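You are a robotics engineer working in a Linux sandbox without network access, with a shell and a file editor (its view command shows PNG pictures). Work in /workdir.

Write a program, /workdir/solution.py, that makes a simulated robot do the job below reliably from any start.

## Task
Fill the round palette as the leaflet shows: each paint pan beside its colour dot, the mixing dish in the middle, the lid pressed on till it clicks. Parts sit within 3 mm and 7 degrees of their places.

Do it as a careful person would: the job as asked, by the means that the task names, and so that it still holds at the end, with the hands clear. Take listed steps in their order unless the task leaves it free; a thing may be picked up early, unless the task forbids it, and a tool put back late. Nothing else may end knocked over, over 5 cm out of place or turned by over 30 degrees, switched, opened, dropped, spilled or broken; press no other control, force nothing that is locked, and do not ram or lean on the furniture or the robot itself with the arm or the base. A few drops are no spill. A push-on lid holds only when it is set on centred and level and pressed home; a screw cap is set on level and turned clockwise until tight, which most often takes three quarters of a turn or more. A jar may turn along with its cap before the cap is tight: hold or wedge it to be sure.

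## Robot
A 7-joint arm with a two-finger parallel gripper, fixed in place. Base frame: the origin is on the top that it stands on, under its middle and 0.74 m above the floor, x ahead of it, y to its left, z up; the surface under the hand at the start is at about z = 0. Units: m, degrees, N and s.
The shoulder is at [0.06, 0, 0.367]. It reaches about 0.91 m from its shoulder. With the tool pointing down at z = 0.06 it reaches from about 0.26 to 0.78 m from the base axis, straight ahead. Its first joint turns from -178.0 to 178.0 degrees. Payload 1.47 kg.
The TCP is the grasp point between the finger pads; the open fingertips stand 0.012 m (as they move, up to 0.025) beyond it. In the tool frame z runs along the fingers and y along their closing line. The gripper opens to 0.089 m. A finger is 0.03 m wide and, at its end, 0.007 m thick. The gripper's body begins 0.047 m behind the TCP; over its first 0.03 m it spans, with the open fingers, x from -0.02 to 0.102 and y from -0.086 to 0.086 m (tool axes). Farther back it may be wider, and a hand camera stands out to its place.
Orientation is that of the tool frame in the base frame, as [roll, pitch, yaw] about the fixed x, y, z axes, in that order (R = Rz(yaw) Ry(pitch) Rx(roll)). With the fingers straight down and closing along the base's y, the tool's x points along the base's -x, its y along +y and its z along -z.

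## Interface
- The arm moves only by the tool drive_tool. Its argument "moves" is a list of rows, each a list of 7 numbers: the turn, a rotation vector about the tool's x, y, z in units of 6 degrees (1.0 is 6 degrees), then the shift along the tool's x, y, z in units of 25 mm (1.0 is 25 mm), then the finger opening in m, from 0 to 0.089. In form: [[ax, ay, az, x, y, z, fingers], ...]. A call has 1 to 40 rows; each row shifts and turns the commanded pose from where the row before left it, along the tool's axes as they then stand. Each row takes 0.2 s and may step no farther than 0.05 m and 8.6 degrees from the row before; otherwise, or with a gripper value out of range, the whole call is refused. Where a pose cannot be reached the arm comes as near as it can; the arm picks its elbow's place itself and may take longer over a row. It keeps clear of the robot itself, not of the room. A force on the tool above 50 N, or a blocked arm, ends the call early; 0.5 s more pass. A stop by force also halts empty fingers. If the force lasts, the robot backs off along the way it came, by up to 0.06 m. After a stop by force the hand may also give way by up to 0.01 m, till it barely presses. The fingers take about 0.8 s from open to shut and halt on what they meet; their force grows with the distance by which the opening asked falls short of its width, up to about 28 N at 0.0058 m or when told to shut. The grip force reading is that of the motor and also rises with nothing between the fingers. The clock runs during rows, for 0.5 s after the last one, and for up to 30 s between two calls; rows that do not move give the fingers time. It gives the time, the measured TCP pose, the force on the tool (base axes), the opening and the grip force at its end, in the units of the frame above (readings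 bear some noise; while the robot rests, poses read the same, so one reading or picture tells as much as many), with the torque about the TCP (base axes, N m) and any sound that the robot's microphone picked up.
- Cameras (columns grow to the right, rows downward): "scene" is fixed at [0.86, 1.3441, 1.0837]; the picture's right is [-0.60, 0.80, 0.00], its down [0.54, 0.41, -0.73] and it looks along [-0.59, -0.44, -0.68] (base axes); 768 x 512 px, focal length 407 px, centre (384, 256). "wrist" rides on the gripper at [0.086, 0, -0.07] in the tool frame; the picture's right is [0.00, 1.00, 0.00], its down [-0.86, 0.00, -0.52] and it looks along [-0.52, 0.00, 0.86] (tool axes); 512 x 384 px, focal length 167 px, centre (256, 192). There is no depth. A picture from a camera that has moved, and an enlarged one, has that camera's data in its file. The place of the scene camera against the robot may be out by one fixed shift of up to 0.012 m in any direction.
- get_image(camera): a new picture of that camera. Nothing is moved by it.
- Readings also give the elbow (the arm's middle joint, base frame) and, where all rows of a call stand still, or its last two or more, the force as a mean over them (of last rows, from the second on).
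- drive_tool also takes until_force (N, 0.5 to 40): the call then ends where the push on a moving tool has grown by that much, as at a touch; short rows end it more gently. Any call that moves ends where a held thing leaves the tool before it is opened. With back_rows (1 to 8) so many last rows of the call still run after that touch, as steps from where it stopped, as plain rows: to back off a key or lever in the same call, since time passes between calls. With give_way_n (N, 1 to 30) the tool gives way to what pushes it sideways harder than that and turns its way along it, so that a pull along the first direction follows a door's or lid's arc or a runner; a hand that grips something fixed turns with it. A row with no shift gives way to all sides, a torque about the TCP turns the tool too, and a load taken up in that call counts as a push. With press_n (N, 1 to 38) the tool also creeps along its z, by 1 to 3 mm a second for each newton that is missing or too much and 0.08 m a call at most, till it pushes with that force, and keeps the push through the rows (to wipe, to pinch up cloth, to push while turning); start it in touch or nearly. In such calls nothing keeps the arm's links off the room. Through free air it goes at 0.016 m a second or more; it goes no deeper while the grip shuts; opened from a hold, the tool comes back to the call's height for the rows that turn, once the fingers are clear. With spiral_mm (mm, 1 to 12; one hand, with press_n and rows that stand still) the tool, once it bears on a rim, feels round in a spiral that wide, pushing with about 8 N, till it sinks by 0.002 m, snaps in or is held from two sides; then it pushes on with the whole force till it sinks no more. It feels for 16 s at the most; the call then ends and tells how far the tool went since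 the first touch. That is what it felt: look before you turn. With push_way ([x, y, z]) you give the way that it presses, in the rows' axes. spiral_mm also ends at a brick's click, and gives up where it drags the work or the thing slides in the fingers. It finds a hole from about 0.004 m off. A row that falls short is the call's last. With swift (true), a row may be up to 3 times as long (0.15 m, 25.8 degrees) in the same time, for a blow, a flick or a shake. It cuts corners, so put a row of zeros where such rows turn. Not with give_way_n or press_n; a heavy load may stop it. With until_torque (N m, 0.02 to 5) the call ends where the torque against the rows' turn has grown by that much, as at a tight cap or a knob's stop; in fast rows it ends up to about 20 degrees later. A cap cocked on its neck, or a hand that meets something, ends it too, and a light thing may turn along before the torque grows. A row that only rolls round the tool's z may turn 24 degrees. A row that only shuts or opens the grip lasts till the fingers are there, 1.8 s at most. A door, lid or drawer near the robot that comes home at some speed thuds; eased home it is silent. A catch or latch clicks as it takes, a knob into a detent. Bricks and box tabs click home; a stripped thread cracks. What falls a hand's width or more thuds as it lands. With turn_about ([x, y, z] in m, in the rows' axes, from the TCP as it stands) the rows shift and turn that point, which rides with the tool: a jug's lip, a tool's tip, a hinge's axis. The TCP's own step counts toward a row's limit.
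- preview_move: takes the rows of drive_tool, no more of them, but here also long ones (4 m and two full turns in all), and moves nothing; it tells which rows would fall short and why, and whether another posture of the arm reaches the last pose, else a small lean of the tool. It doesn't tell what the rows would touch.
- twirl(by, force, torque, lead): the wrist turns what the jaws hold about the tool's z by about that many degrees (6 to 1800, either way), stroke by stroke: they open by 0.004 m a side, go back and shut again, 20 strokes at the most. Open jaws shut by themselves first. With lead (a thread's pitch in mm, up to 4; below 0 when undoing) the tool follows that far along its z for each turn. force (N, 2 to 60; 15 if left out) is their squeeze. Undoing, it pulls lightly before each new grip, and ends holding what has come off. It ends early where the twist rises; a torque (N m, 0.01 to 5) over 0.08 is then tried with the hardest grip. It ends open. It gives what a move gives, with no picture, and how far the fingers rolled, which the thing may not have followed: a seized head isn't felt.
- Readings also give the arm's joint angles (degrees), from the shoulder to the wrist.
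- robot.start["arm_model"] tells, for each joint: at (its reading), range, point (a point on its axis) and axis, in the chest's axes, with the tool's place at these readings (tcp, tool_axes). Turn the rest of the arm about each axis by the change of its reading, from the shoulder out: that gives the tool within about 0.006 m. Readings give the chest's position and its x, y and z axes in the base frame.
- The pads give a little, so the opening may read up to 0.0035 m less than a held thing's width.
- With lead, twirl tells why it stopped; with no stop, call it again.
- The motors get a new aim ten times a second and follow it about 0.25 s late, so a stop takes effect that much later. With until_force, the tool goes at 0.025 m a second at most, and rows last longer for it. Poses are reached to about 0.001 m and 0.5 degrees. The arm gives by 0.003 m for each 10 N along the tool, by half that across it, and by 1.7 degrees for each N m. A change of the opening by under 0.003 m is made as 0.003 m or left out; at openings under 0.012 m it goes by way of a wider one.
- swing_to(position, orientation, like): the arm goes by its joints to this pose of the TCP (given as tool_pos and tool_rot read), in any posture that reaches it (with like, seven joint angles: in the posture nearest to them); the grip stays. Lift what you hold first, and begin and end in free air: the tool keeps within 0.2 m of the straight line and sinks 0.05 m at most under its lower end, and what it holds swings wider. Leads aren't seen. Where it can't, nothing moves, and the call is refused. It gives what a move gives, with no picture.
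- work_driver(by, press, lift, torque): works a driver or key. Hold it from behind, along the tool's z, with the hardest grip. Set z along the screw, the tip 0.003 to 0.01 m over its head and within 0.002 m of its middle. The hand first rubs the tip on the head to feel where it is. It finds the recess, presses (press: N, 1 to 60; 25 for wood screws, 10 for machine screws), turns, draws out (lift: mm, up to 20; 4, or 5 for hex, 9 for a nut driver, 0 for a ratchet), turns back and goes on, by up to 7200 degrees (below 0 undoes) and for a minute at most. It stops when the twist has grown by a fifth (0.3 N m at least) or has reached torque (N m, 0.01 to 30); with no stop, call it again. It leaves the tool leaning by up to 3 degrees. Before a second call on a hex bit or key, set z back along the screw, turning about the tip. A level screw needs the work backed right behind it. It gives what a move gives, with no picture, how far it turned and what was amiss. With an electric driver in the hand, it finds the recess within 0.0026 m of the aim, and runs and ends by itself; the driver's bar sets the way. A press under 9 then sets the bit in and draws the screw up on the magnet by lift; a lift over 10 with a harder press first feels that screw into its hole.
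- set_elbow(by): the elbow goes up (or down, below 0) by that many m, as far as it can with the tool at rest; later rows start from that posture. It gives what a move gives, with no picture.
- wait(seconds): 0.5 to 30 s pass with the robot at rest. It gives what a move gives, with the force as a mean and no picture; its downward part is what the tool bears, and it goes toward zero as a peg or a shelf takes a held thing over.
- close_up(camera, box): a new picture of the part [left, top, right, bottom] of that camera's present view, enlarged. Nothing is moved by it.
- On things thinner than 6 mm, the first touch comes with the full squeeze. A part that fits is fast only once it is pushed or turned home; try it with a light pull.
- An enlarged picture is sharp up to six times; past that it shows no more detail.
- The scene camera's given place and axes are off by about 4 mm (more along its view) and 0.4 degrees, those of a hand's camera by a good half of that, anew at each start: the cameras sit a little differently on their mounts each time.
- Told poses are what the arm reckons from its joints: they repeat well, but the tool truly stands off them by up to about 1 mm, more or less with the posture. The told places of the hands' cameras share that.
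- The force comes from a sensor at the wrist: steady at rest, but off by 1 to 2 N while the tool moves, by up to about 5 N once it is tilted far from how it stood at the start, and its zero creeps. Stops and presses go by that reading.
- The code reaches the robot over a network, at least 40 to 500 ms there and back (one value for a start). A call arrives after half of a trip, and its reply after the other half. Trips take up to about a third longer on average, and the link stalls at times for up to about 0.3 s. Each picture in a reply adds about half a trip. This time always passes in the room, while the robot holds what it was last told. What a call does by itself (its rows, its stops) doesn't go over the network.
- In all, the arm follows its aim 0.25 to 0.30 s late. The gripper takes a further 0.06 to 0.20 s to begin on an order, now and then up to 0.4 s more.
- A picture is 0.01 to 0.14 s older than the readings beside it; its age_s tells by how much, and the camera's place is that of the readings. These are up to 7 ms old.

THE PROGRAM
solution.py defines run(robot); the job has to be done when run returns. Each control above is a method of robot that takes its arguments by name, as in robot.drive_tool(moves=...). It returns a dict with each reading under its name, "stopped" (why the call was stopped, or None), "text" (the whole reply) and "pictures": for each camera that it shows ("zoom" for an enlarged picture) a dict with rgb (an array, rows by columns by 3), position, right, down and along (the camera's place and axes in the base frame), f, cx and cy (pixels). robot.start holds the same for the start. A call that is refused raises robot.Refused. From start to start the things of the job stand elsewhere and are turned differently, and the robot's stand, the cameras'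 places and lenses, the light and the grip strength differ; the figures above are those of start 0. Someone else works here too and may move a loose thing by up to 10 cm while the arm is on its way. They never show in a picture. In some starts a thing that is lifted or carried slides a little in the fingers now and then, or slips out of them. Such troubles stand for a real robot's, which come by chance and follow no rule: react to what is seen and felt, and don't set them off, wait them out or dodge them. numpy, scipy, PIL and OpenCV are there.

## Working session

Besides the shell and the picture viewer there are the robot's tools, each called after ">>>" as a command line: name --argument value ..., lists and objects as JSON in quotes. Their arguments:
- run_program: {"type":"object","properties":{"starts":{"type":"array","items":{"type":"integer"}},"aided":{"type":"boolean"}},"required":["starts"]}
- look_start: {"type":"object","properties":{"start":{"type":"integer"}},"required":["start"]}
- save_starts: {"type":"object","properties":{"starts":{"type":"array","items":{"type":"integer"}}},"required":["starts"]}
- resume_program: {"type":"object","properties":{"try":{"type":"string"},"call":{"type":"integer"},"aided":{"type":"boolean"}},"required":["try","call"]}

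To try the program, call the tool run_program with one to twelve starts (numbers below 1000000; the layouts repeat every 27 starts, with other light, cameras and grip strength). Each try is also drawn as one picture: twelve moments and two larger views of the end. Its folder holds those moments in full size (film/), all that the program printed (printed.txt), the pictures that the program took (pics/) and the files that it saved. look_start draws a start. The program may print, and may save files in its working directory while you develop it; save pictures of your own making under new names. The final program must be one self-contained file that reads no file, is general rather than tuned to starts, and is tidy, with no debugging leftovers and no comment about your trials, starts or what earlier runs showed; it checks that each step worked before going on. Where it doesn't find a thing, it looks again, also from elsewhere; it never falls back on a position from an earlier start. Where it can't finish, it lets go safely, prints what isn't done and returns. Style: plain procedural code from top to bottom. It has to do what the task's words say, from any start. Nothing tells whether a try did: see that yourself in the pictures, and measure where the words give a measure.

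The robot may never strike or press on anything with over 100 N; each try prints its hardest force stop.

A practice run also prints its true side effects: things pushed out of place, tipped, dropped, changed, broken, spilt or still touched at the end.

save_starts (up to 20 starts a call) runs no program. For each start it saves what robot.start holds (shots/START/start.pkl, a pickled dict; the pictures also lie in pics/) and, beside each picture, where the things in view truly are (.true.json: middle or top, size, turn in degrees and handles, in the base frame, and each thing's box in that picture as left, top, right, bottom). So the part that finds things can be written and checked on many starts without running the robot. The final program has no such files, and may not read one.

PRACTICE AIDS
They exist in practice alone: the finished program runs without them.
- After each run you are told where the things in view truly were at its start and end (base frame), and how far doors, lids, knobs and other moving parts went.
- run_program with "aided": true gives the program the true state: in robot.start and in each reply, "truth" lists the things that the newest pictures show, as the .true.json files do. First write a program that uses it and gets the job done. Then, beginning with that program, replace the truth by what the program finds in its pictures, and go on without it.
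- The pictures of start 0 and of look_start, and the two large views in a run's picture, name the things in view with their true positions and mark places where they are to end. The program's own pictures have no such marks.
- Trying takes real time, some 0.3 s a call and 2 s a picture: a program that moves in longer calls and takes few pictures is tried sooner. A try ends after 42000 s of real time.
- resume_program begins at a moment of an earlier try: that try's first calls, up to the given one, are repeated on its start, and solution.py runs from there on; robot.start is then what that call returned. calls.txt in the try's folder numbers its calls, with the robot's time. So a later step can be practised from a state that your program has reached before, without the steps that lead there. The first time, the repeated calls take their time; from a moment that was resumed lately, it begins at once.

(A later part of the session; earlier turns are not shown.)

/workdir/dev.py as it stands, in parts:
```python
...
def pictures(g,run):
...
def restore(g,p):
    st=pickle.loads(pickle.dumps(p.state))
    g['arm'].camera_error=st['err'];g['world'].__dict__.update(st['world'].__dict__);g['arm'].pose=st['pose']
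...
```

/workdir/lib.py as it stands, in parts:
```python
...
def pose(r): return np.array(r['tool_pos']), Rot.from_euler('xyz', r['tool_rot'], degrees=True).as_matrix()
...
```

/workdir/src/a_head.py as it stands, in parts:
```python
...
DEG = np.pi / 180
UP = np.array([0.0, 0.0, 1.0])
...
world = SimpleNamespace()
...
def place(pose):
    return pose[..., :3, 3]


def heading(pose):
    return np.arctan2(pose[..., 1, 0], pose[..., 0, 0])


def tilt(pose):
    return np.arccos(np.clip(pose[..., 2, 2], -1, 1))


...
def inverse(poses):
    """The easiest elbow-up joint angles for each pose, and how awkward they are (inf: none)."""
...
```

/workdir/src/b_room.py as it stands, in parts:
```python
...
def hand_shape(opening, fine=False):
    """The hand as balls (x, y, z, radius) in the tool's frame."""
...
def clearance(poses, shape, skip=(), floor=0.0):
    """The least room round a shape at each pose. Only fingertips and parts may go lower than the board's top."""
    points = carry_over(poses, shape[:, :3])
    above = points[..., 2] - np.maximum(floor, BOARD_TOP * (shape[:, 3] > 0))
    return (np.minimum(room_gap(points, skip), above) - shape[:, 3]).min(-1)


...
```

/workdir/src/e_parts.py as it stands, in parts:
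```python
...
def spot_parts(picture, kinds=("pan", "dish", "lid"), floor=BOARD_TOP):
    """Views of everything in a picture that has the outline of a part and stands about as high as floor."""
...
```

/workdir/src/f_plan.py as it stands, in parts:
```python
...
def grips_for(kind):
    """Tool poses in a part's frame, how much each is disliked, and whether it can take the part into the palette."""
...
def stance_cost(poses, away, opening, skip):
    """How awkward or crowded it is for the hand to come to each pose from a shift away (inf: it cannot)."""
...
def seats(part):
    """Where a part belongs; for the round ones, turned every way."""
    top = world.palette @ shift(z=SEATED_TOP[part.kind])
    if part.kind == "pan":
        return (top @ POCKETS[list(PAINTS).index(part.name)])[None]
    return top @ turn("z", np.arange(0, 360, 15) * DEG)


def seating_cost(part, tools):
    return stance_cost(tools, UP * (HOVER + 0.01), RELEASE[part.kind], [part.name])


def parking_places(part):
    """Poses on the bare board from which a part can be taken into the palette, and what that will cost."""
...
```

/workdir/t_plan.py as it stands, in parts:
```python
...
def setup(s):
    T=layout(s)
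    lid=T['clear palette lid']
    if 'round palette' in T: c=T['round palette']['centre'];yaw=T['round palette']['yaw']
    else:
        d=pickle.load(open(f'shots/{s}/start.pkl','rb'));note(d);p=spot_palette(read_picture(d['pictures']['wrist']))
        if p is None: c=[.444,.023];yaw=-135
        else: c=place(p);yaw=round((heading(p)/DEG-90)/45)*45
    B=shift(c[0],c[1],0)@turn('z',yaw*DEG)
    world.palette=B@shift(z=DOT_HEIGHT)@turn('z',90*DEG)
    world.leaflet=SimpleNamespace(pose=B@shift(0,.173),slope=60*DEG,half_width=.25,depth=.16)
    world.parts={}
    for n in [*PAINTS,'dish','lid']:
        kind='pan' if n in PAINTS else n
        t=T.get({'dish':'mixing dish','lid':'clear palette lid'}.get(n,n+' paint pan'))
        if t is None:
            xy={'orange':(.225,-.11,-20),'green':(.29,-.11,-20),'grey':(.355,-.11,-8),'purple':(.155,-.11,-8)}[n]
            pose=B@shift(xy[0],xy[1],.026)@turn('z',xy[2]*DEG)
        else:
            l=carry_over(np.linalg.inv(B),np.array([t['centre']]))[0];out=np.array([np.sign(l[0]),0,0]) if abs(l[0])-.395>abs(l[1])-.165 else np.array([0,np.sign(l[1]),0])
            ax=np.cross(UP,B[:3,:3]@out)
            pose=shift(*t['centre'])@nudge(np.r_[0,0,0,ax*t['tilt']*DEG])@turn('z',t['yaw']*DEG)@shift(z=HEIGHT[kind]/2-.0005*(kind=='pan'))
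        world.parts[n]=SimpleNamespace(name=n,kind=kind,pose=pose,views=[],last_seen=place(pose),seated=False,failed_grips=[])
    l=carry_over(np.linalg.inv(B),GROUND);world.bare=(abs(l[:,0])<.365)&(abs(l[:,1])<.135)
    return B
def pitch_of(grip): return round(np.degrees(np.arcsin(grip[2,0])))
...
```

```bash
cd /workdir && cat > t_dbg.py <<'EOF'
from t_plan import *
s,name=int(sys.argv[1]),sys.argv[2]
setup(s)
for p in world.parts.values():
    if p.name==name: break
    p.pose=seats(p)[0]
print(place(p.pose),heading(p.pose)/DEG,tilt(p.pose)/DEG)
G,d,f=grips_for(p.kind);T=p.pose@G
q,c=inverse(T);gap=clearance(T,hand_shape(APPROACH[p.kind],True),[name])
c1=stance_cost(T,UP*STAND_OFF,APPROACH[p.kind],[name]);c2=stance_cost(T,-T[:,:3,2]*STAND_OFF,APPROACH[p.kind],[name])
on=seating_cost(p,seats(p)[0]@G)
for k in range(len(G)):
    if gap[k]>-.004 and (np.isfinite(c[k]) or '-v' in sys.argv): print(k,pitch_of(G[k]),f[k],'yaw',round(heading(T[k])/DEG),'ik %.1f gap %.1f up %.1f along %.1f on %.1f'%(c[k],gap[k]*1000,c1[k],c2[k],on[k]),np.degrees(q[k]).round())
pk=parking_places(p);print(place(pk[0][::12]),pk[1].reshape(-1,12).round(1))
EOF
python3 t_dbg.py 0 purple; python3 t_dbg.py 23 purple -v; python3 t_dbg.py 9 black
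```

```text
[0.21  0.022 0.026] -55.0 0.0
1 25 True yaw 125 ik 1.9 gap 16.5 up 2.9 along 1.5 on 1.2 [ -68.   17.   49.  174.   10.   15. -152.]
3 25 True yaw 125 ik 1.9 gap 14.8 up 3.3 along 1.5 on 1.6 [ -68.   17.   50.  175.   10.   15. -152.]
5 25 True yaw 125 ik 1.8 gap 18.2 up 1.7 along 1.4 on 1.1 [ -68.   16.   49.  174.    9.   15. -152.]
6 25 False yaw -130 ik 1.5 gap 12.0 up 1.6 along 1.3 on inf [ 76.  16. -44. 173.   8.  20. 152.]
9 25 False yaw -160 ik 1.0 gap 18.2 up 1.4 along 1.3 on inf [ 65.  18. -41. 166.  27.  29. 156.]
11 35 True yaw 125 ik 1.2 gap 18.1 up 1.2 along 1.2 on 2.1 [ -68.   22.   42.  167.    5.   27. -155.]
13 35 True yaw 125 ik 1.3 gap 18.1 up 1.2 along 1.3 on 2.2 [ -68.   22.   43.  168.    5.   26. -154.]
15 35 True yaw 125 ik 1.2 gap 18.1 up 1.1 along 1.2 on 2.1 [ -68.   22.   42.  167.    5.   27. -155.]
16 35 False yaw -130 ik 1.0 gap 16.0 up 1.1 along 1.1 on inf [ 74.  22. -39. 164.   7.  32. 155.]
19 35 False yaw -160 ik 0.9 gap 18.1 up 1.4 along 1.3 on inf [ 59.  24. -36. 157.  22.  41. 159.]
21 15 True yaw 125 ik 2.1 gap 13.8 up inf along 4.5 on inf [ -69.   18.   35.  176.  -58.    6. -100.]
23 15 True yaw 125 ik 2.2 gap 12.1 up inf along 4.8 on inf [-68.  18.  34. 176. -60.   5. -99.]
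24 15 True yaw -55 ik 6.0 gap -3.9 up inf along inf on 1.0 [-20.  61.  52. 177.  62. -72.  29.]
25 15 True yaw 125 ik 2.1 gap 15.5 up 6.4 along 4.2 on 1.4 [ -69.   18.   36.  176.  -56.    6. -102.]
26 15 False yaw -130 ik 2.1 gap 7.5 up 5.6 along 4.2 on inf [ 79.  15. -39. 177.  47.   9. 122.]
29 15 False yaw -160 ik 1.4 gap 0.9 up 4.7 along 2.4 on inf [ 59.  12. -33. 173.  34.  14. 151.]
30 0 True yaw -55 ik 6.4 gap 5.5 up inf along inf on 2.4 [-50.  52.  64. 177.  66. -51.   2.]
31 0 True yaw 125 ik 6.4 gap 3.2 up inf along inf on 2.4 [ 66.  52. -64. 177. -66. -51. -55.]
32 0 True yaw -55 ik 6.7 gap 3.8 up inf along inf on inf [ 69.  54. -64. 177. -66. -53. 127.]
33 0 True yaw 125 ik 6.6 gap 2.2 up inf along inf on inf [ 68.  54. -64. 177. -66. -53. -53.]
34 0 True yaw -55 ik 6.1 gap 7.2 up inf along inf on 1.5 [-50.  50.  64. 177.  66. -48.   2.]
35 0 True yaw 125 ik 6.2 gap 4.3 up inf along inf on 1.5 [ 64.  50. -64. 177. -66. -49. -57.]
36 0 False yaw -130 ik 7.8 gap -3.1 up inf along inf on inf [  72.   66.  -63.  177.  -65.  -65. -155.]
37 0 False yaw 50 ik 7.7 gap -0.3 up inf along inf on inf [ -57.   67.   63.  177.   65.  -65. -111.]
38 0 False yaw 20 ik 5.0 gap 18.3 up inf along inf on inf [ 62.  40. -62. 177. -66. -39.  46.]
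41 45 True yaw 125 ik 1.0 gap 17.9 up 1.2 along 0.9 on 2.0 [ -67.   29.   36.  159.    3.   38. -157.]
43 45 True yaw 125 ik 1.0 gap 17.9 up 1.2 along 0.9 on 2.1 [ -66.   29.   36.  160.    4.   37. -157.]
45 45 True yaw 125 ik 1.0 gap 17.9 up 1.2 along 0.9 on 2.9 [ -67.   29.   35.  159.    3.   38. -157.]
46 45 False yaw -130 ik 0.9 gap 17.9 up 1.2 along 1.0 on inf [ 70.  29. -33. 156.   6.  43. 158.]
49 45 False yaw -160 ik 1.1 gap 17.9 up 1.4 along 1.3 on inf [ 53.  32. -31. 148.  19.  53. 161.]
51 55 True yaw 125 ik 1.1 gap 16.8 up 1.1 along 1.1 on 3.5 [ -64.   37.   30.  151.    3.   48. -158.]
53 55 True yaw 125 ik 1.1 gap 16.8 up 1.1 along 1.1 on 3.6 [ -64.   37.   30.  151.    3.   48. -158.]
55 55 True yaw 125 ik 1.1 gap 16.8 up 1.1 along 1.1 on 3.4 [ -64.   37.   30.  150.    3.   49. -158.]
56 55 False yaw -130 ik 1.1 gap 16.8 up 1.1 along 1.1 on inf [ 67.  37. -29. 147.   5.  54. 159.]
59 55 False yaw -160 ik 1.3 gap 16.8 up 1.4 along 1.4 on inf [ 47.  39. -27. 139.  16.  63. 162.]
60 -25 False yaw -55 ik 1.1 gap 16.5 up 1.3 along 1.0 on 1.3 [  1.  11.  -4. 171.  55.  25.  -3.]
62 -25 False yaw -55 ik 1.1 gap 14.8 up 2.9 along 1.0 on 1.6 [  2.  10.  -4. 171.  57.  25.  -3.]
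64 -25 False yaw -55 ik 1.0 gap 18.2 up 1.3 along 0.9 on 1.3 [  0.  11.  -3. 170.  54.  25.  -3.]
67 -25 False yaw 50 ik 0.9 gap 12.0 up 1.1 along 0.7 on inf [ 10.  11.   5. 171. -39.  25.   3.]
68 -25 False yaw 20 ik 0.4 gap 18.2 up 0.5 along 0.3 on inf [ 11.  12.   1. 166.  -8.  26.   0.]
70 -35 False yaw -55 ik 0.4 gap 5.6 up 0.6 along 0.3 on 2.0 [-13.  16.  -0. 165.  42.  35.  -1.]
72 -35 False yaw -55 ik 0.5 gap 7.4 up 0.6 along 0.3 on 2.0 [-13.  16.   0. 165.  43.  34.  -1.]
74 -35 False yaw -55 ik 0.4 gap 4.0 up 0.6 along 0.3 on 2.0 [-14.  16.  -0. 164.  42.  35.  -0.]
77 -35 False yaw 50 ik 0.3 gap 16.0 up 0.4 along 0.1 on inf [ 24.  16.  -1. 164. -26.  35.  -1.]
78 -35 False yaw 20 ik 0.0 gap 16.4 up 0.0 along 0.0 on inf [ 14.  18.  -0. 158.  -5.  39.  -1.]
87 -45 False yaw 50 ik 0.0 gap 6.0 up 0.0 along 0.0 on inf [ 30.  24.  -2. 155. -21.  46.  -2.]
88 -45 False yaw 20 ik 0.0 gap -0.2 up inf along inf on inf [ 15.  26.  -0. 148.  -5.  50.  -1.]
[[ 0.38   0.14   0.026]
 [ 0.52   0.26   0.026]
 [ 0.36  -0.22   0.026]
 [ 0.7    0.1    0.026]] [[1.3 1.5 1.3 1.4 1.1 1.  1.5 2.1 1.2 1.  1.2 1.4]
 [1.5 1.1 1.6 1.3 1.2 1.1 1.4 3.3 1.3 1.1 1.2 1.4]
 [1.7 1.7 1.5 1.4 1.9 2.6 1.6 1.4 1.5 2.  1.6 1.6]
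 [1.5 1.6 1.6 1.6 1.5 inf inf inf inf 1.6 1.6 1.7]]
[ 0.156 -0.049  0.026] 38.0 0.0
57 55 False yaw 143 ik 1.2 gap -0.6 up inf along inf on inf [ -69.   37.   28.  147.  -20.   59. -161.]
[[ 0.4    0.14   0.026]
 [ 0.52   0.28   0.026]
 [ 0.6    0.1    0.026]
 [ 0.36  -0.22   0.026]] [[1.2 1.3 1.3 1.3 1.1 1.  1.5 2.1 1.1 1.  1.2 1.4]
 [1.6 1.1 1.5 1.3 1.2 1.1 1.3 3.2 1.4 1.1 1.2 1.3]
 [1.4 1.5 1.6 1.4 1.4 1.3 2.6 2.  1.3 1.4 1.5 1.6]
 [1.9 1.9 1.7 1.6 2.1 2.8 1.8 1.6 1.7 2.2 1.8 1.8]]
[0.7541 0.0869 0.0234] 157.49007821714744 21.999999999999996
[[0.44  0.2   0.026]
 [0.52  0.2   0.026]
 [0.58  0.14  0.026]
 [0.62  0.08  0.026]] [[1.  0.7 1.1 1.  0.9 0.8 1.1 0.9 1.  0.8 0.9 1. ]
 [1.2 0.9 1.2 1.2 1.  1.  1.4 1.1 1.1 1.  1.1 1.1]
 [1.2 1.2 1.3 1.3 1.2 1.2 1.5 1.5 1.2 1.2 1.3 1.3]
 [1.4 1.6 1.5 1.5 1.4 1.4 1.6 1.8 1.4 1.4 1.5 1.6]]
```

```bash
cd /workdir && sed -i 's/if gap\[k\]>-.004 and/if gap[k]>-float(sys.argv[3]) and/' t_dbg.py && sed -i 's/half_width=.25/half_width=.23/' t_plan.py && python3 t_dbg.py 9 black 0.1 | head -40; python3 - <<'EOF'
from t_parts import *
for p in pictures(g,'012_start9'):
    if 'near' in p.tag:
        restore(g,p)
        for v in spot_parts(p):
            if tilt(v.pose)>10*DEG: print(p.tag,v.kind,place(v.pose),v.pose[:3,2])
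print(world.leaflet)
EOF
```

```text
[0.7541 0.0869 0.0234] 157.49007821714744 21.999999999999996
1 25 True yaw -26 ik 0.0 gap -15.4 up inf along inf on 0.7 [ 6. 64.  0. 68.  6. 40. 27.]
3 25 True yaw -26 ik 0.0 gap -18.2 up inf along inf on 0.9 [ 5. 65.  0. 67.  6. 41. 27.]
5 25 True yaw -26 ik 0.0 gap -14.6 up inf along inf on 1.3 [ 6. 63.  0. 69.  6. 40. 27.]
9 25 False yaw 41 ik 0.2 gap -54.9 up inf along inf on inf [ -5.  74.   2.  52.  38.  61. -71.]
11 35 True yaw -27 ik 0.0 gap -14.3 up inf along inf on 0.6 [ 7. 59. -0. 81. -3. 24. 36.]
13 35 True yaw -27 ik 0.0 gap -14.9 up inf along inf on 0.7 [ 7. 60. -0. 80. -3. 24. 36.]
15 35 True yaw -27 ik 0.0 gap -14.8 up inf along inf on 0.9 [ 7. 59. -0. 82. -3. 24. 36.]
19 35 False yaw 36 ik 0.3 gap -58.3 up inf along inf on inf [ -6.  70.   2.  62.  52.  55. -83.]
21 15 True yaw -25 ik 0.2 gap -19.6 up inf along inf on inf [ 4. 73.  1. 48. 10. 60. 24.]
23 15 True yaw -25 ik 0.3 gap -22.3 up inf along inf on inf [ 4. 74.  1. 46. 10. 61. 24.]
25 15 True yaw -25 ik 0.1 gap -16.8 up inf along inf on inf [ 4. 72.  0. 50. 11. 59. 24.]
41 45 True yaw -29 ik 0.1 gap -14.5 up inf along inf on 0.7 [  9.  58.  -3.  88. -24.  11.  58.]
43 45 True yaw -29 ik 0.1 gap -14.7 up inf along inf on 0.7 [  9.  58.  -3.  87. -24.  11.  57.]
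45 45 True yaw -29 ik 0.1 gap -15.3 up inf along inf on 0.9 [  9.  57.  -3.  89. -24.  11.  58.]
49 45 False yaw 29 ik 0.4 gap -61.9 up inf along inf on inf [ -8.  68.   2.  69.  67.  54. -96.]
51 55 True yaw -31 ik 0.5 gap -15.1 up inf along inf on 0.9 [  8.  58.  -4.  86. -73.   9. 105.]
53 55 True yaw -31 ik 0.5 gap -15.1 up inf along inf on 1.0 [  8.  58.  -4.  86. -72.   9. 104.]
55 55 True yaw -31 ik 0.5 gap -15.2 up inf along inf on 1.1 [  8.  57.  -4.  87. -74.   9. 106.]
59 55 False yaw 21 ik 0.6 gap -68.2 up inf along inf on inf [  -9.   69.    1.   72.   81.   56. -108.]
60 -25 False yaw 154 ik 0.0 gap -15.4 up inf along inf on 0.7 [   4.   64.    2.   68.    4.   40. -152.]
62 -25 False yaw 154 ik 0.0 gap -18.2 up inf along inf on 0.9 [   4.   65.    2.   67.    3.   41. -152.]
64 -25 False yaw 154 ik 0.0 gap -14.6 up inf along inf on 1.3 [   4.   63.    2.   69.    4.   40. -152.]
68 -25 False yaw -139 ik 0.2 gap -54.9 up inf along inf on inf [ -5.  74.   2.  52.  37.  61. 109.]
70 -35 False yaw 153 ik 0.0 gap -14.3 up inf along inf on 0.6 [   7.   59.   -0.   81.   -3.   24. -144.]
72 -35 False yaw 153 ik 0.0 gap -14.9 up inf along inf on 0.7 [   7.   60.   -0.   80.   -3.   24. -144.]
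74 -35 False yaw 153 ik 0.0 gap -14.8 up inf along inf on 0.9 [   7.   59.   -0.   82.   -3.   24. -144.]
78 -35 False yaw -144 ik 0.3 gap -58.3 up inf along inf on inf [-6. 70.  2. 62. 52. 55. 97.]
80 -45 False yaw 151 ik 0.1 gap -14.5 up inf along inf on 0.7 [   9.   58.   -3.   88.  -24.   11. -122.]
82 -45 False yaw 151 ik 0.1 gap -14.7 up inf along inf on 0.7 [   9.   58.   -3.   87.  -24.   11. -123.]
84 -45 False yaw 151 ik 0.1 gap -15.3 up inf along inf on 0.8 [   9.   57.   -3.   89.  -24.   11. -122.]
88 -45 False yaw -151 ik 0.4 gap -61.9 up inf along inf on inf [-8. 68.  3. 69. 66. 53. 84.]
[[0.44  0.2   0.026]
 [0.52  0.2   0.026]
 [0.58  0.14  0.026]
 [0.62  0.08  0.026]] [[1.  0.7 1.1 1.  0.9 0.8 1.1 0.9 1.  0.8 0.9 1. ]
 [1.2 0.9 1.2 1.2 1.  1.  1.4 1.1 1.1 1.  1.1 1.1]
 [1.2 1.2 1.3 1.3 1.2 1.2 1.5 1.5 1.2 1.2 1.3 1.3]
 [1.4 1.6 1.5 1.5 1.4 1.4 1.6 1.8 1.4 1.4 1.5 1.6]]
near mixing dish dish [0.8202 0.2236 0.0291] [0.2716 0.2505 0.9292]
near mixing dish dish [0.8204 0.2224 0.0293] [ 0.196  -0.1051  0.975 ]
near pink paint pan pan [0.6669 0.3844 0.0199] [0.3152 0.2517 0.915 ]
near pink paint pan pan [0.6654 0.3848 0.0212] [-0.0631  0.1654  0.9842]
namespace(pose=array([[-0.7224,  0.6915,  0.    ,  0.58  ],
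       [-0.6915, -0.7224,  0.    , -0.1047],
       [ 0.    ,  0.    ,  1.    ,  0.    ],
       [ 0.    ,  0.    ,  0.    ,  1.    ]]), slope=np.float64(1.0441578405109941), half_width=np.float64(0.22193154484578154), depth=np.float64(0.1627948992978108))
```

```bash
cd /workdir && ls && wc -l src/*.py && cat src/a_head.py src/b_room.py
```

```text
__pycache__
base.py
dev.py
devwrap.py
ex.py
kin0.py
lib.py
lst.py
lst2.py
m1.png
m2.png
m_hand.py
m_pal.py
m_pan.py
mk.sh
mont.py
pics
runs
shots
show.py
solution.py
src
start0
t_dbg.py
t_dim.py
t_kin.py
t_mv.py
t_pal.py
t_parts.py
t_plan.py
tri.py
x11.pkl
  179 src/a_head.py
  214 src/b_room.py
  112 src/c_pics.py
  148 src/d_pal.py
  162 src/e_parts.py
   94 src/f_know.py
  160 src/f_plan.py
   61 src/g_setup.py
 1130 total
"""Fill the round palette: twelve paint pans, the mixing dish, then the lid.

Poses are 4x4 matrices in the base frame; lengths are in metres. A part's own frame
has its origin in the middle of its top and z up; a pan's y points to its wide end.
"""
from types import SimpleNamespace

import cv2
import numpy as np
from scipy.ndimage import gaussian_filter1d
from scipy.optimize import least_squares, linear_sum_assignment
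from scipy.spatial.transform import Rotation

MM = 0.001
DEG = np.pi / 180
UP = np.array([0.0, 0.0, 1.0])

# The paints in the leaflet's order, which is clockwise round the palette (RGB against white).
PAINTS = {
    "yellow": (0.98, 0.90, 0.10), "orange": (0.96, 0.43, 0.10), "red": (0.85, 0.12, 0.11),
    "pink": (0.98, 0.40, 0.73), "purple": (0.40, 0.16, 0.65), "blue": (0.11, 0.24, 0.76),
    "teal": (0.10, 0.65, 0.69), "green": (0.20, 0.62, 0.15), "gold": (0.72, 0.56, 0.14),
    "brown": (0.40, 0.18, 0.12), "grey": (0.57, 0.59, 0.64), "black": (0.10, 0.10, 0.11),
}

# The kit. The palette's frame lies in the plane of its dots, with x through the yellow dot.
DOT_RING, DOT_RADIUS, DOT_HEIGHT = 96 * MM, 7 * MM, 21 * MM
PALETTE_RADIUS, RING_RADIUS, PALETTE_FOOT, WALL_TOP = 106 * MM, 85 * MM, -12 * MM, 5 * MM
POCKET_RING = 59 * MM
BOARD_TOP = DOT_HEIGHT + PALETTE_FOOT
PAN_LENGTH, PAN_WIDTH, PAN_TAPER, PAN_RIM = 36.2 * MM, 27.5 * MM, 15 * DEG, 1.3 * MM
DISH_RADIUS = 27.4 * MM
KNOB_RADIUS, KNOB_HEIGHT, LID_RADIUS = 11.9 * MM, 18 * MM, 88.5 * MM
HEIGHT = {"pan": 17 * MM, "dish": 22 * MM, "lid": 48 * MM}
SEATED_TOP = {"pan": 16 * MM, "dish": 21 * MM, "lid": 47 * MM}

# The robot.
SHOULDER = np.array([0.06, 0.0, 0.367])
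UPPER_ARM = np.array([0.0525, 0.0, 0.293])
FOREARM = np.array([-0.0775, 0.0, 0.3425])
WRIST_TO_TCP = np.array([-0.076, 0.0, 0.2468])
JOINT_RANGE = np.array([[-175, -116, -175, -3, -175, -95, -175], [175, 118, 175, 181, 175, 178, 175]]) * DEG
MAST = np.array([-0.10, 0.17])
WIDE_OPEN = 0.088

arm = SimpleNamespace()
world = SimpleNamespace()


class Trouble(Exception):
    """A step did not work; the caller looks again and tries anew."""


# ---------------------------------------------------------------- geometry

def shift(x=0.0, y=0.0, z=0.0):
    x, y, z = np.broadcast_arrays(x, y, z)
    pose = np.tile(np.eye(4), x.shape + (1, 1))
    pose[..., :3, 3] = np.stack([x, y, z], -1)
    return pose


def turn(axis, angle):
    pose = np.tile(np.eye(4), np.shape(angle) + (1, 1))
    i, j = [(1, 2), (2, 0), (0, 1)]["xyz".index(axis)]
    pose[..., i, i] = pose[..., j, j] = np.cos(angle)
    pose[..., j, i] = np.sin(angle)
    pose[..., i, j] = -np.sin(angle)
    return pose


def nudge(six):
    """The pose made of a shift and a rotation vector."""
    pose = shift(*six[:3])
    pose[:3, :3] = Rotation.from_rotvec(six[3:]).as_matrix()
    return pose


def difference(a, b):
    """The shift and rotation vector that lead from pose a to pose b, in the axes of a."""
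    step = np.linalg.inv(a) @ b
    return np.r_[step[:3, 3], Rotation.from_matrix(step[:3, :3]).as_rotvec()]


def downward(yaw, pitch=0.0):
    """Fingers down with the camera's side towards yaw; a positive pitch raises that side."""
    return turn("z", yaw) @ turn("x", np.pi) @ turn("y", pitch)


def place(pose):
    return pose[..., :3, 3]


def heading(pose):
    return np.arctan2(pose[..., 1, 0], pose[..., 0, 0])


def tilt(pose):
    return np.arccos(np.clip(pose[..., 2, 2], -1, 1))


def level(pose):
    return shift(*place(pose)) @ turn("z", heading(pose))


def carry_over(pose, points):
    """Points given in a frame, expressed in the frame that the pose is given in."""
    return points @ np.swapaxes(pose[..., :3, :3], -1, -2) + pose[..., None, :3, 3]


def length(v):
    return np.linalg.norm(v, axis=-1)


def unit(v):
    return v / length(v)[..., None]


def wrap(angle):
    return (angle + np.pi) % (2 * np.pi) - np.pi


def combinations(*lists):
    return [grid.ravel() for grid in np.meshgrid(*lists, indexing="ij")]


def ring(count):
    angle = np.arange(count) * 2 * np.pi / count
    return np.stack([np.cos(angle), np.sin(angle), np.zeros(count)], 1)


# ---------------------------------------------------------------- kinematics

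def forward(q):
    """The tool's pose, the elbow and the wrist for joint angles."""
    upper = shift(*SHOULDER) @ turn("z", q[..., 0]) @ turn("y", q[..., 1]) @ turn("z", q[..., 2])
    elbow = upper @ shift(*UPPER_ARM) @ turn("y", q[..., 3])
    wrist = elbow @ shift(*FOREARM) @ turn("z", q[..., 4]) @ turn("y", q[..., 5])
    return wrist @ shift(*WRIST_TO_TCP) @ turn("z", q[..., 6] + np.pi), place(elbow), place(wrist)


def postures_with_roll(poses, roll):
    """Joint angles and their awkwardness for tool poses, with the last joint given."""
    wrist = poses @ turn("z", -roll - np.pi) @ shift(*-WRIST_TO_TCP)
    span = place(wrist) - SHOULDER
    a, b = length(UPPER_ARM), length(FOREARM)
    bend = (length(span) ** 2 - a * a - b * b) / (2 * a * b)
    straight = np.arctan2(UPPER_ARM[0], UPPER_ARM[2]) - np.arctan2(FOREARM[0], FOREARM[2])
    q4 = straight + np.arccos(np.clip(bend, -1, 1))
    from_elbow = turn("y", -q4)[..., :3, :3] @ UPPER_ARM + FOREARM
    from_wrist = np.einsum("...ij,...i->...j", wrist[..., :3, :3], span)
    sine = -from_wrist[..., 1] / from_elbow[..., 0]
    q5 = np.arcsin(np.clip(sine, -1, 1))
    q6 = wrap(np.arctan2(np.cos(q5) * from_elbow[..., 0], from_elbow[..., 2])
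              - np.arctan2(from_wrist[..., 0], from_wrist[..., 2]))
    upper = wrist @ turn("y", -q6) @ turn("z", -q5) @ turn("y", -q4)
    side = np.where(upper[..., 2, 0] > 0, -1, 1)
    q1 = np.arctan2(side * upper[..., 1, 2], side * upper[..., 0, 2])
    q3 = np.arctan2(side * upper[..., 2, 1], -side * upper[..., 2, 0])
    q = np.stack([q1, side * tilt(upper), q3, q4, q5, q6, roll + 0 * q1], -1)
    cramped = np.maximum(25 * DEG - np.minimum(q - JOINT_RANGE[0], JOINT_RANGE[1] - q), 0)
    stretched = np.maximum(55 * DEG - q4, 0)
    from_mast = length((SHOULDER + upper[..., :3, :3] @ UPPER_ARM)[..., :2] - MAST)
    cost = (8 * upper[..., 2, 1] ** 2 + 0.3 * q3 ** 2 + 0.3 * q5 ** 2
            + 12 * (cramped ** 2).sum(-1) + 12 * stretched ** 2)
    valid = ((q4 > 38 * DEG) & (bend > -1) & (np.abs(sine) < 1) & (from_mast > 0.17)
             & (cramped < 21 * DEG).all(-1) & (np.abs(q[..., 1]) < 100 * DEG))
    return q, np.where(valid, cost, np.inf)


def inverse(poses):
    """The easiest elbow-up joint angles for each pose, and how awkward they are (inf: none)."""
    each = np.arange(len(poses))
    roll = np.zeros(len(poses))
    for offsets in (np.linspace(-168, 168, 43), np.linspace(-6, 6, 9), np.linspace(-1, 1, 7)):
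        q, cost = postures_with_roll(poses[:, None], roll[:, None] + offsets * DEG)
        best = cost.argmin(1)
        roll = q[each, best, 6]
    return q[each, best], cost[each, best]


# ---------------------------------------------------------------- room for the hand

FINGER_HALF, FINGER_THICK = 15.5 * MM, 7 * MM
TALLEST = 0.28


def fingertip(opening):
    """How far the fingertips stand beyond the TCP."""
    return np.interp(opening, [0, 0.02, 0.036, 0.046, 0.056, 0.07, 0.089],
                     [0.0243, 0.0254, 0.0246, 0.0234, 0.0221, 0.019, 0.0122])


def balls(xs, ys, zs, radius):
    x, y, z = combinations(xs, ys, zs)
    return np.stack([x, y, z, radius + 0 * x], 1) * MM


def hand_shape(opening, fine=False):
    """The hand as balls (x, y, z, radius) in the tool's frame."""
    half, tip = opening / 2 / MM, fingertip(opening) / MM
    sides = np.array([-1.0, 1.0])
    across = np.linspace(-FINGER_HALF, FINGER_HALF, 11 if fine else 3) / MM
    along = tip - (np.arange(0, 21, 2.5) if fine else np.array([0, 20]))
    return np.vstack([
        balls(across, np.outer(sides, [half, half + FINGER_THICK / MM]).ravel(), along, 0),
        balls([-9, 9], sides * (half + 7), [tip - 17, tip - 30, -20], 7),
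        balls([0], np.outer(sides, [half + 10, 45 + half / 2]).ravel(), [-36, -55, -75], 16),
        balls([-10, 16], [-39, -13, 13, 39], [-60, -85], 15),
        balls([-18, 18], [-34, 0, 34], [-110, -138], 21),
        balls([-44], [-8, 8], [-94, -110], 15),
        balls([92], [0], [-83], 24),
        balls([65], [0], [-106], 16),
        balls([0], [0], [-170, -210, -250, -280], 48),
    ])


def part_shape(kind):
    """The foot and top of a part as balls in its own frame."""
    if kind == "pan":
        outline = pan_outline(0.0, 3)[0]
    else:
        outline = ring(16) * (DISH_RADIUS if kind == "dish" else LID_RADIUS)
    return np.c_[np.vstack([outline - UP * HEIGHT[kind], outline - UP * HEIGHT[kind] * 0.6]), np.zeros(2 * len(outline))]


def pan_outline(inset, per_side, corner=0.0):
    """Points on the top outline of a pan, and the outward directions there."""
    half = PAN_LENGTH / 2 - inset
    middle = PAN_WIDTH / 2 - inset / np.cos(PAN_TAPER)
    narrow, wide = middle - half * np.tan(PAN_TAPER), middle + half * np.tan(PAN_TAPER)
    corners = np.array([[-narrow, -half, 0], [narrow, -half, 0], [wide, half, 0], [-wide, half, 0]])
    points, outward = [], []
    for a, b in zip(corners, np.roll(corners, -1, 0)):
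        way = unit(b - a)
        points.append(np.linspace(a + corner * way, b - corner * way, per_side))
        outward.append(np.tile(np.cross(way, UP), (per_side, 1)))
    return np.vstack(points), np.vstack(outward)


def solid_gap(*excess):
    """Distance to a solid, from how far a point exceeds its bounds in directions square to each other."""
    excess = np.stack(excess)
    return np.sqrt((np.maximum(excess, 0) ** 2).sum(0)) + np.minimum(excess.max(0), 0)


def part_gap(part, points):
    x, y, z = carry_over(np.linalg.inv(part.pose), points).T
    height = np.abs(z + HEIGHT[part.kind] / 2) - HEIGHT[part.kind] / 2
    if part.kind == "pan":
        side = (np.abs(x) - PAN_WIDTH / 2) * np.cos(PAN_TAPER) - y * np.sin(PAN_TAPER)
        return solid_gap(np.maximum(side, np.abs(y) - PAN_LENGTH / 2), height)
    if part.kind == "dish":
        return solid_gap(np.hypot(x, y) - DISH_RADIUS, height)
    return np.minimum(solid_gap(np.hypot(x, y) - KNOB_RADIUS, height),
                      solid_gap(np.hypot(x, y) - LID_RADIUS, z + KNOB_HEIGHT))


def stand_gap(points):
    """Distance to the robot's own stand: plate, foot, column and mast."""
    x, y, z = np.moveaxis(points, -1, 0)
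    return np.min([solid_gap(np.abs(x) - 0.138, np.abs(y - 0.045) - 0.175, np.abs(z - 0.085) - 0.015),
                   solid_gap(np.hypot(x, y) - 0.13, z - 0.07),
                   solid_gap(np.hypot(x - SHOULDER[0], y) - 0.07, z - 0.45),
                   np.hypot(x - MAST[0], y - MAST[1]) - 0.05], 0)


def leaflet_gap(points):
    """Distance to the leaflet and to the wall behind it. Until it is measured, it may stand anywhere."""
    leaflet = world.leaflet
    if leaflet is None:
        return points[..., 2] - TALLEST
    x, y, z = np.moveaxis(carry_over(np.linalg.inv(leaflet.pose), points), -1, 0)
    face = z * np.cos(leaflet.slope) - y * np.sin(leaflet.slope)
    return np.minimum(solid_gap(np.abs(x) - leaflet.half_width, np.maximum(face, z - TALLEST)),
                      np.maximum(leaflet.depth - y, z - TALLEST - 0.1))


def room_gap(points, skip=()):
    """Distance from points to the nearest thing, but for the things named in skip."""
    flat = points.reshape(-1, 3)
    gap = np.minimum(stand_gap(flat) - 4 * MM, leaflet_gap(flat) - 15 * MM)
    low = np.flatnonzero(flat[:, 2] < 0.13)
    if world.palette is not None and "palette" not in skip:
        x, y, z = (flat[low] - place(world.palette)).T
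        gap[low] = np.minimum(gap[low], solid_gap(np.hypot(x, y) - PALETTE_RADIUS, z - WALL_TOP))
    for part in world.parts.values():
        if part.name not in skip and part.pose is not None:
            near = low[length(flat[low] - place(part.pose)) < (0.18 if part.kind == "lid" else 0.09)]
            gap[near] = np.minimum(gap[near], part_gap(part, flat[near]))
    return gap.reshape(points.shape[:-1])


def clearance(poses, shape, skip=(), floor=0.0):
    """The least room round a shape at each pose. Only fingertips and parts may go lower than the board's top."""
    points = carry_over(poses, shape[:, :3])
    above = points[..., 2] - np.maximum(floor, BOARD_TOP * (shape[:, 3] > 0))
    return (np.minimum(room_gap(points, skip), above) - shape[:, 3]).min(-1)


def arm_clearance(q):
    """The least room round the hand and forearm, given that a loose thing may stand anywhere."""
    tool, elbow, wrist = forward(q)
    forearm = np.stack([wrist, (2 * wrist + elbow) / 3], -2)
    return np.minimum(clearance(tool, hand_shape(arm.opening), floor=BOARD_TOP + HEIGHT["lid"]),
                      (room_gap(forearm) - 0.05).min(-1))


# ---------------------------------------------------------------- motion

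def note(reply):
    arm.reply = reply
    arm.pose = shift(*reply["tool_pos"])
    arm.pose[:3, :3] = Rotation.from_euler("xyz", reply["tool_rot"], degrees=True).as_matrix()
    arm.q = np.array(reply["joint angles"]) * DEG
    arm.sounds += str(reply.get("heard", ""))


def between(a, b, count):
    """Evenly spaced poses from just after a to b."""
    share = np.arange(1, count + 1)[:, None] / count
    poses = shift(*(place(a) + share * (place(b) - place(a))).T)
    poses[:, :3, :3] = a[:3, :3] @ Rotation.from_rotvec(share * difference(a, b)[3:]).as_matrix()
    return poses


def rows_through(poses, step, sweep=8 * DEG):
    rows, here = [], arm.aim
    for goal in poses:
        move = difference(here, goal)
        count = int(np.ceil(max(length(move[:3]) / step, length(move[3:]) / sweep, 1e-6)))
        for pose in between(here, goal, count):
            move = difference(here, pose)
            rows.append([*(move[3:] / (6 * DEG)).tolist(), *(move[:3] / 0.025).tolist(), float(arm.opening)])
            here = pose
    return rows


def in_reach(*poses):
    return "would fall short" not in arm.robot.preview_move(moves=rows_through(poses, 1.0, np.pi))


def drive(*poses, step=0.03, **options):
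    """Move the tool through poses in straight lines. Tells whether it came to the end unhindered."""
    rows = rows_through(poses, step)
    for first in range(0, len(rows), 40):
        note(arm.robot.drive_tool(moves=rows[first:first + 40], **options))
        if arm.reply["stopped"]:
            break
    arrived = not arm.reply["stopped"] and length(place(arm.pose) - place(poses[-1])) < 4 * MM
    arm.aim = poses[-1] if arrived else arm.pose
    return arrived


def set_fingers(opening):
    arm.opening = opening
    drive(arm.aim)
    return arm.reply["opening"]


def swing(pose):
    """Take the empty hand to a pose by its joints, over the top where the direct way is not clear."""
    goal, cost = inverse(pose[None])
    if not np.isfinite(cost[0]):
        raise Trouble("the pose is out of reach")
    goal = goal[0]

    def aloft(q, shoulder, elbow):
        bearing = np.arctan2(*(place(forward(q)[0]) - SHOULDER)[1::-1])
        return np.array([bearing, shoulder * DEG, 0, elbow * DEG, 0, (180 - shoulder - elbow) * DEG, q[6]])

    routes = [[]]
    for height in ((5, 125), (0, 108)):
        routes += [[aloft((arm.q + goal) / 2, *height)], [aloft(arm.q, *height), aloft(goal, *height)]]
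    needed = min(0.02, *arm_clearance(np.array([arm.q, goal]))) - 3 * MM
    for route in routes:
        legs = list(zip([arm.q] + route, route + [goal]))
        if all(arm_clearance(np.linspace(a, b, 40)).min() >= needed for a, b in legs):
            break
    else:
        raise Trouble("there is no clear way for the hand")
    for a, b in legs:
        count = int(np.abs(b - a)[:6].max() / (50 * DEG)) + 1
        for q in np.linspace(a, b, count + 1)[1:]:
            aim = forward(q)[0]
            try:
                note(arm.robot.swing_to(position=place(aim).tolist(), like=(q / DEG).tolist(),
                                        orientation=Rotation.from_matrix(aim[:3, :3]).as_euler("xyz", True).tolist()))
            except arm.robot.Refused as refusal:
                raise Trouble(f"the arm refuses the swing: {refusal}")
            arm.aim = arm.pose if arm.reply["stopped"] else aim
            if arm.reply["stopped"]:
                raise Trouble(f"the swing was stopped: {arm.reply['stopped']}")
```

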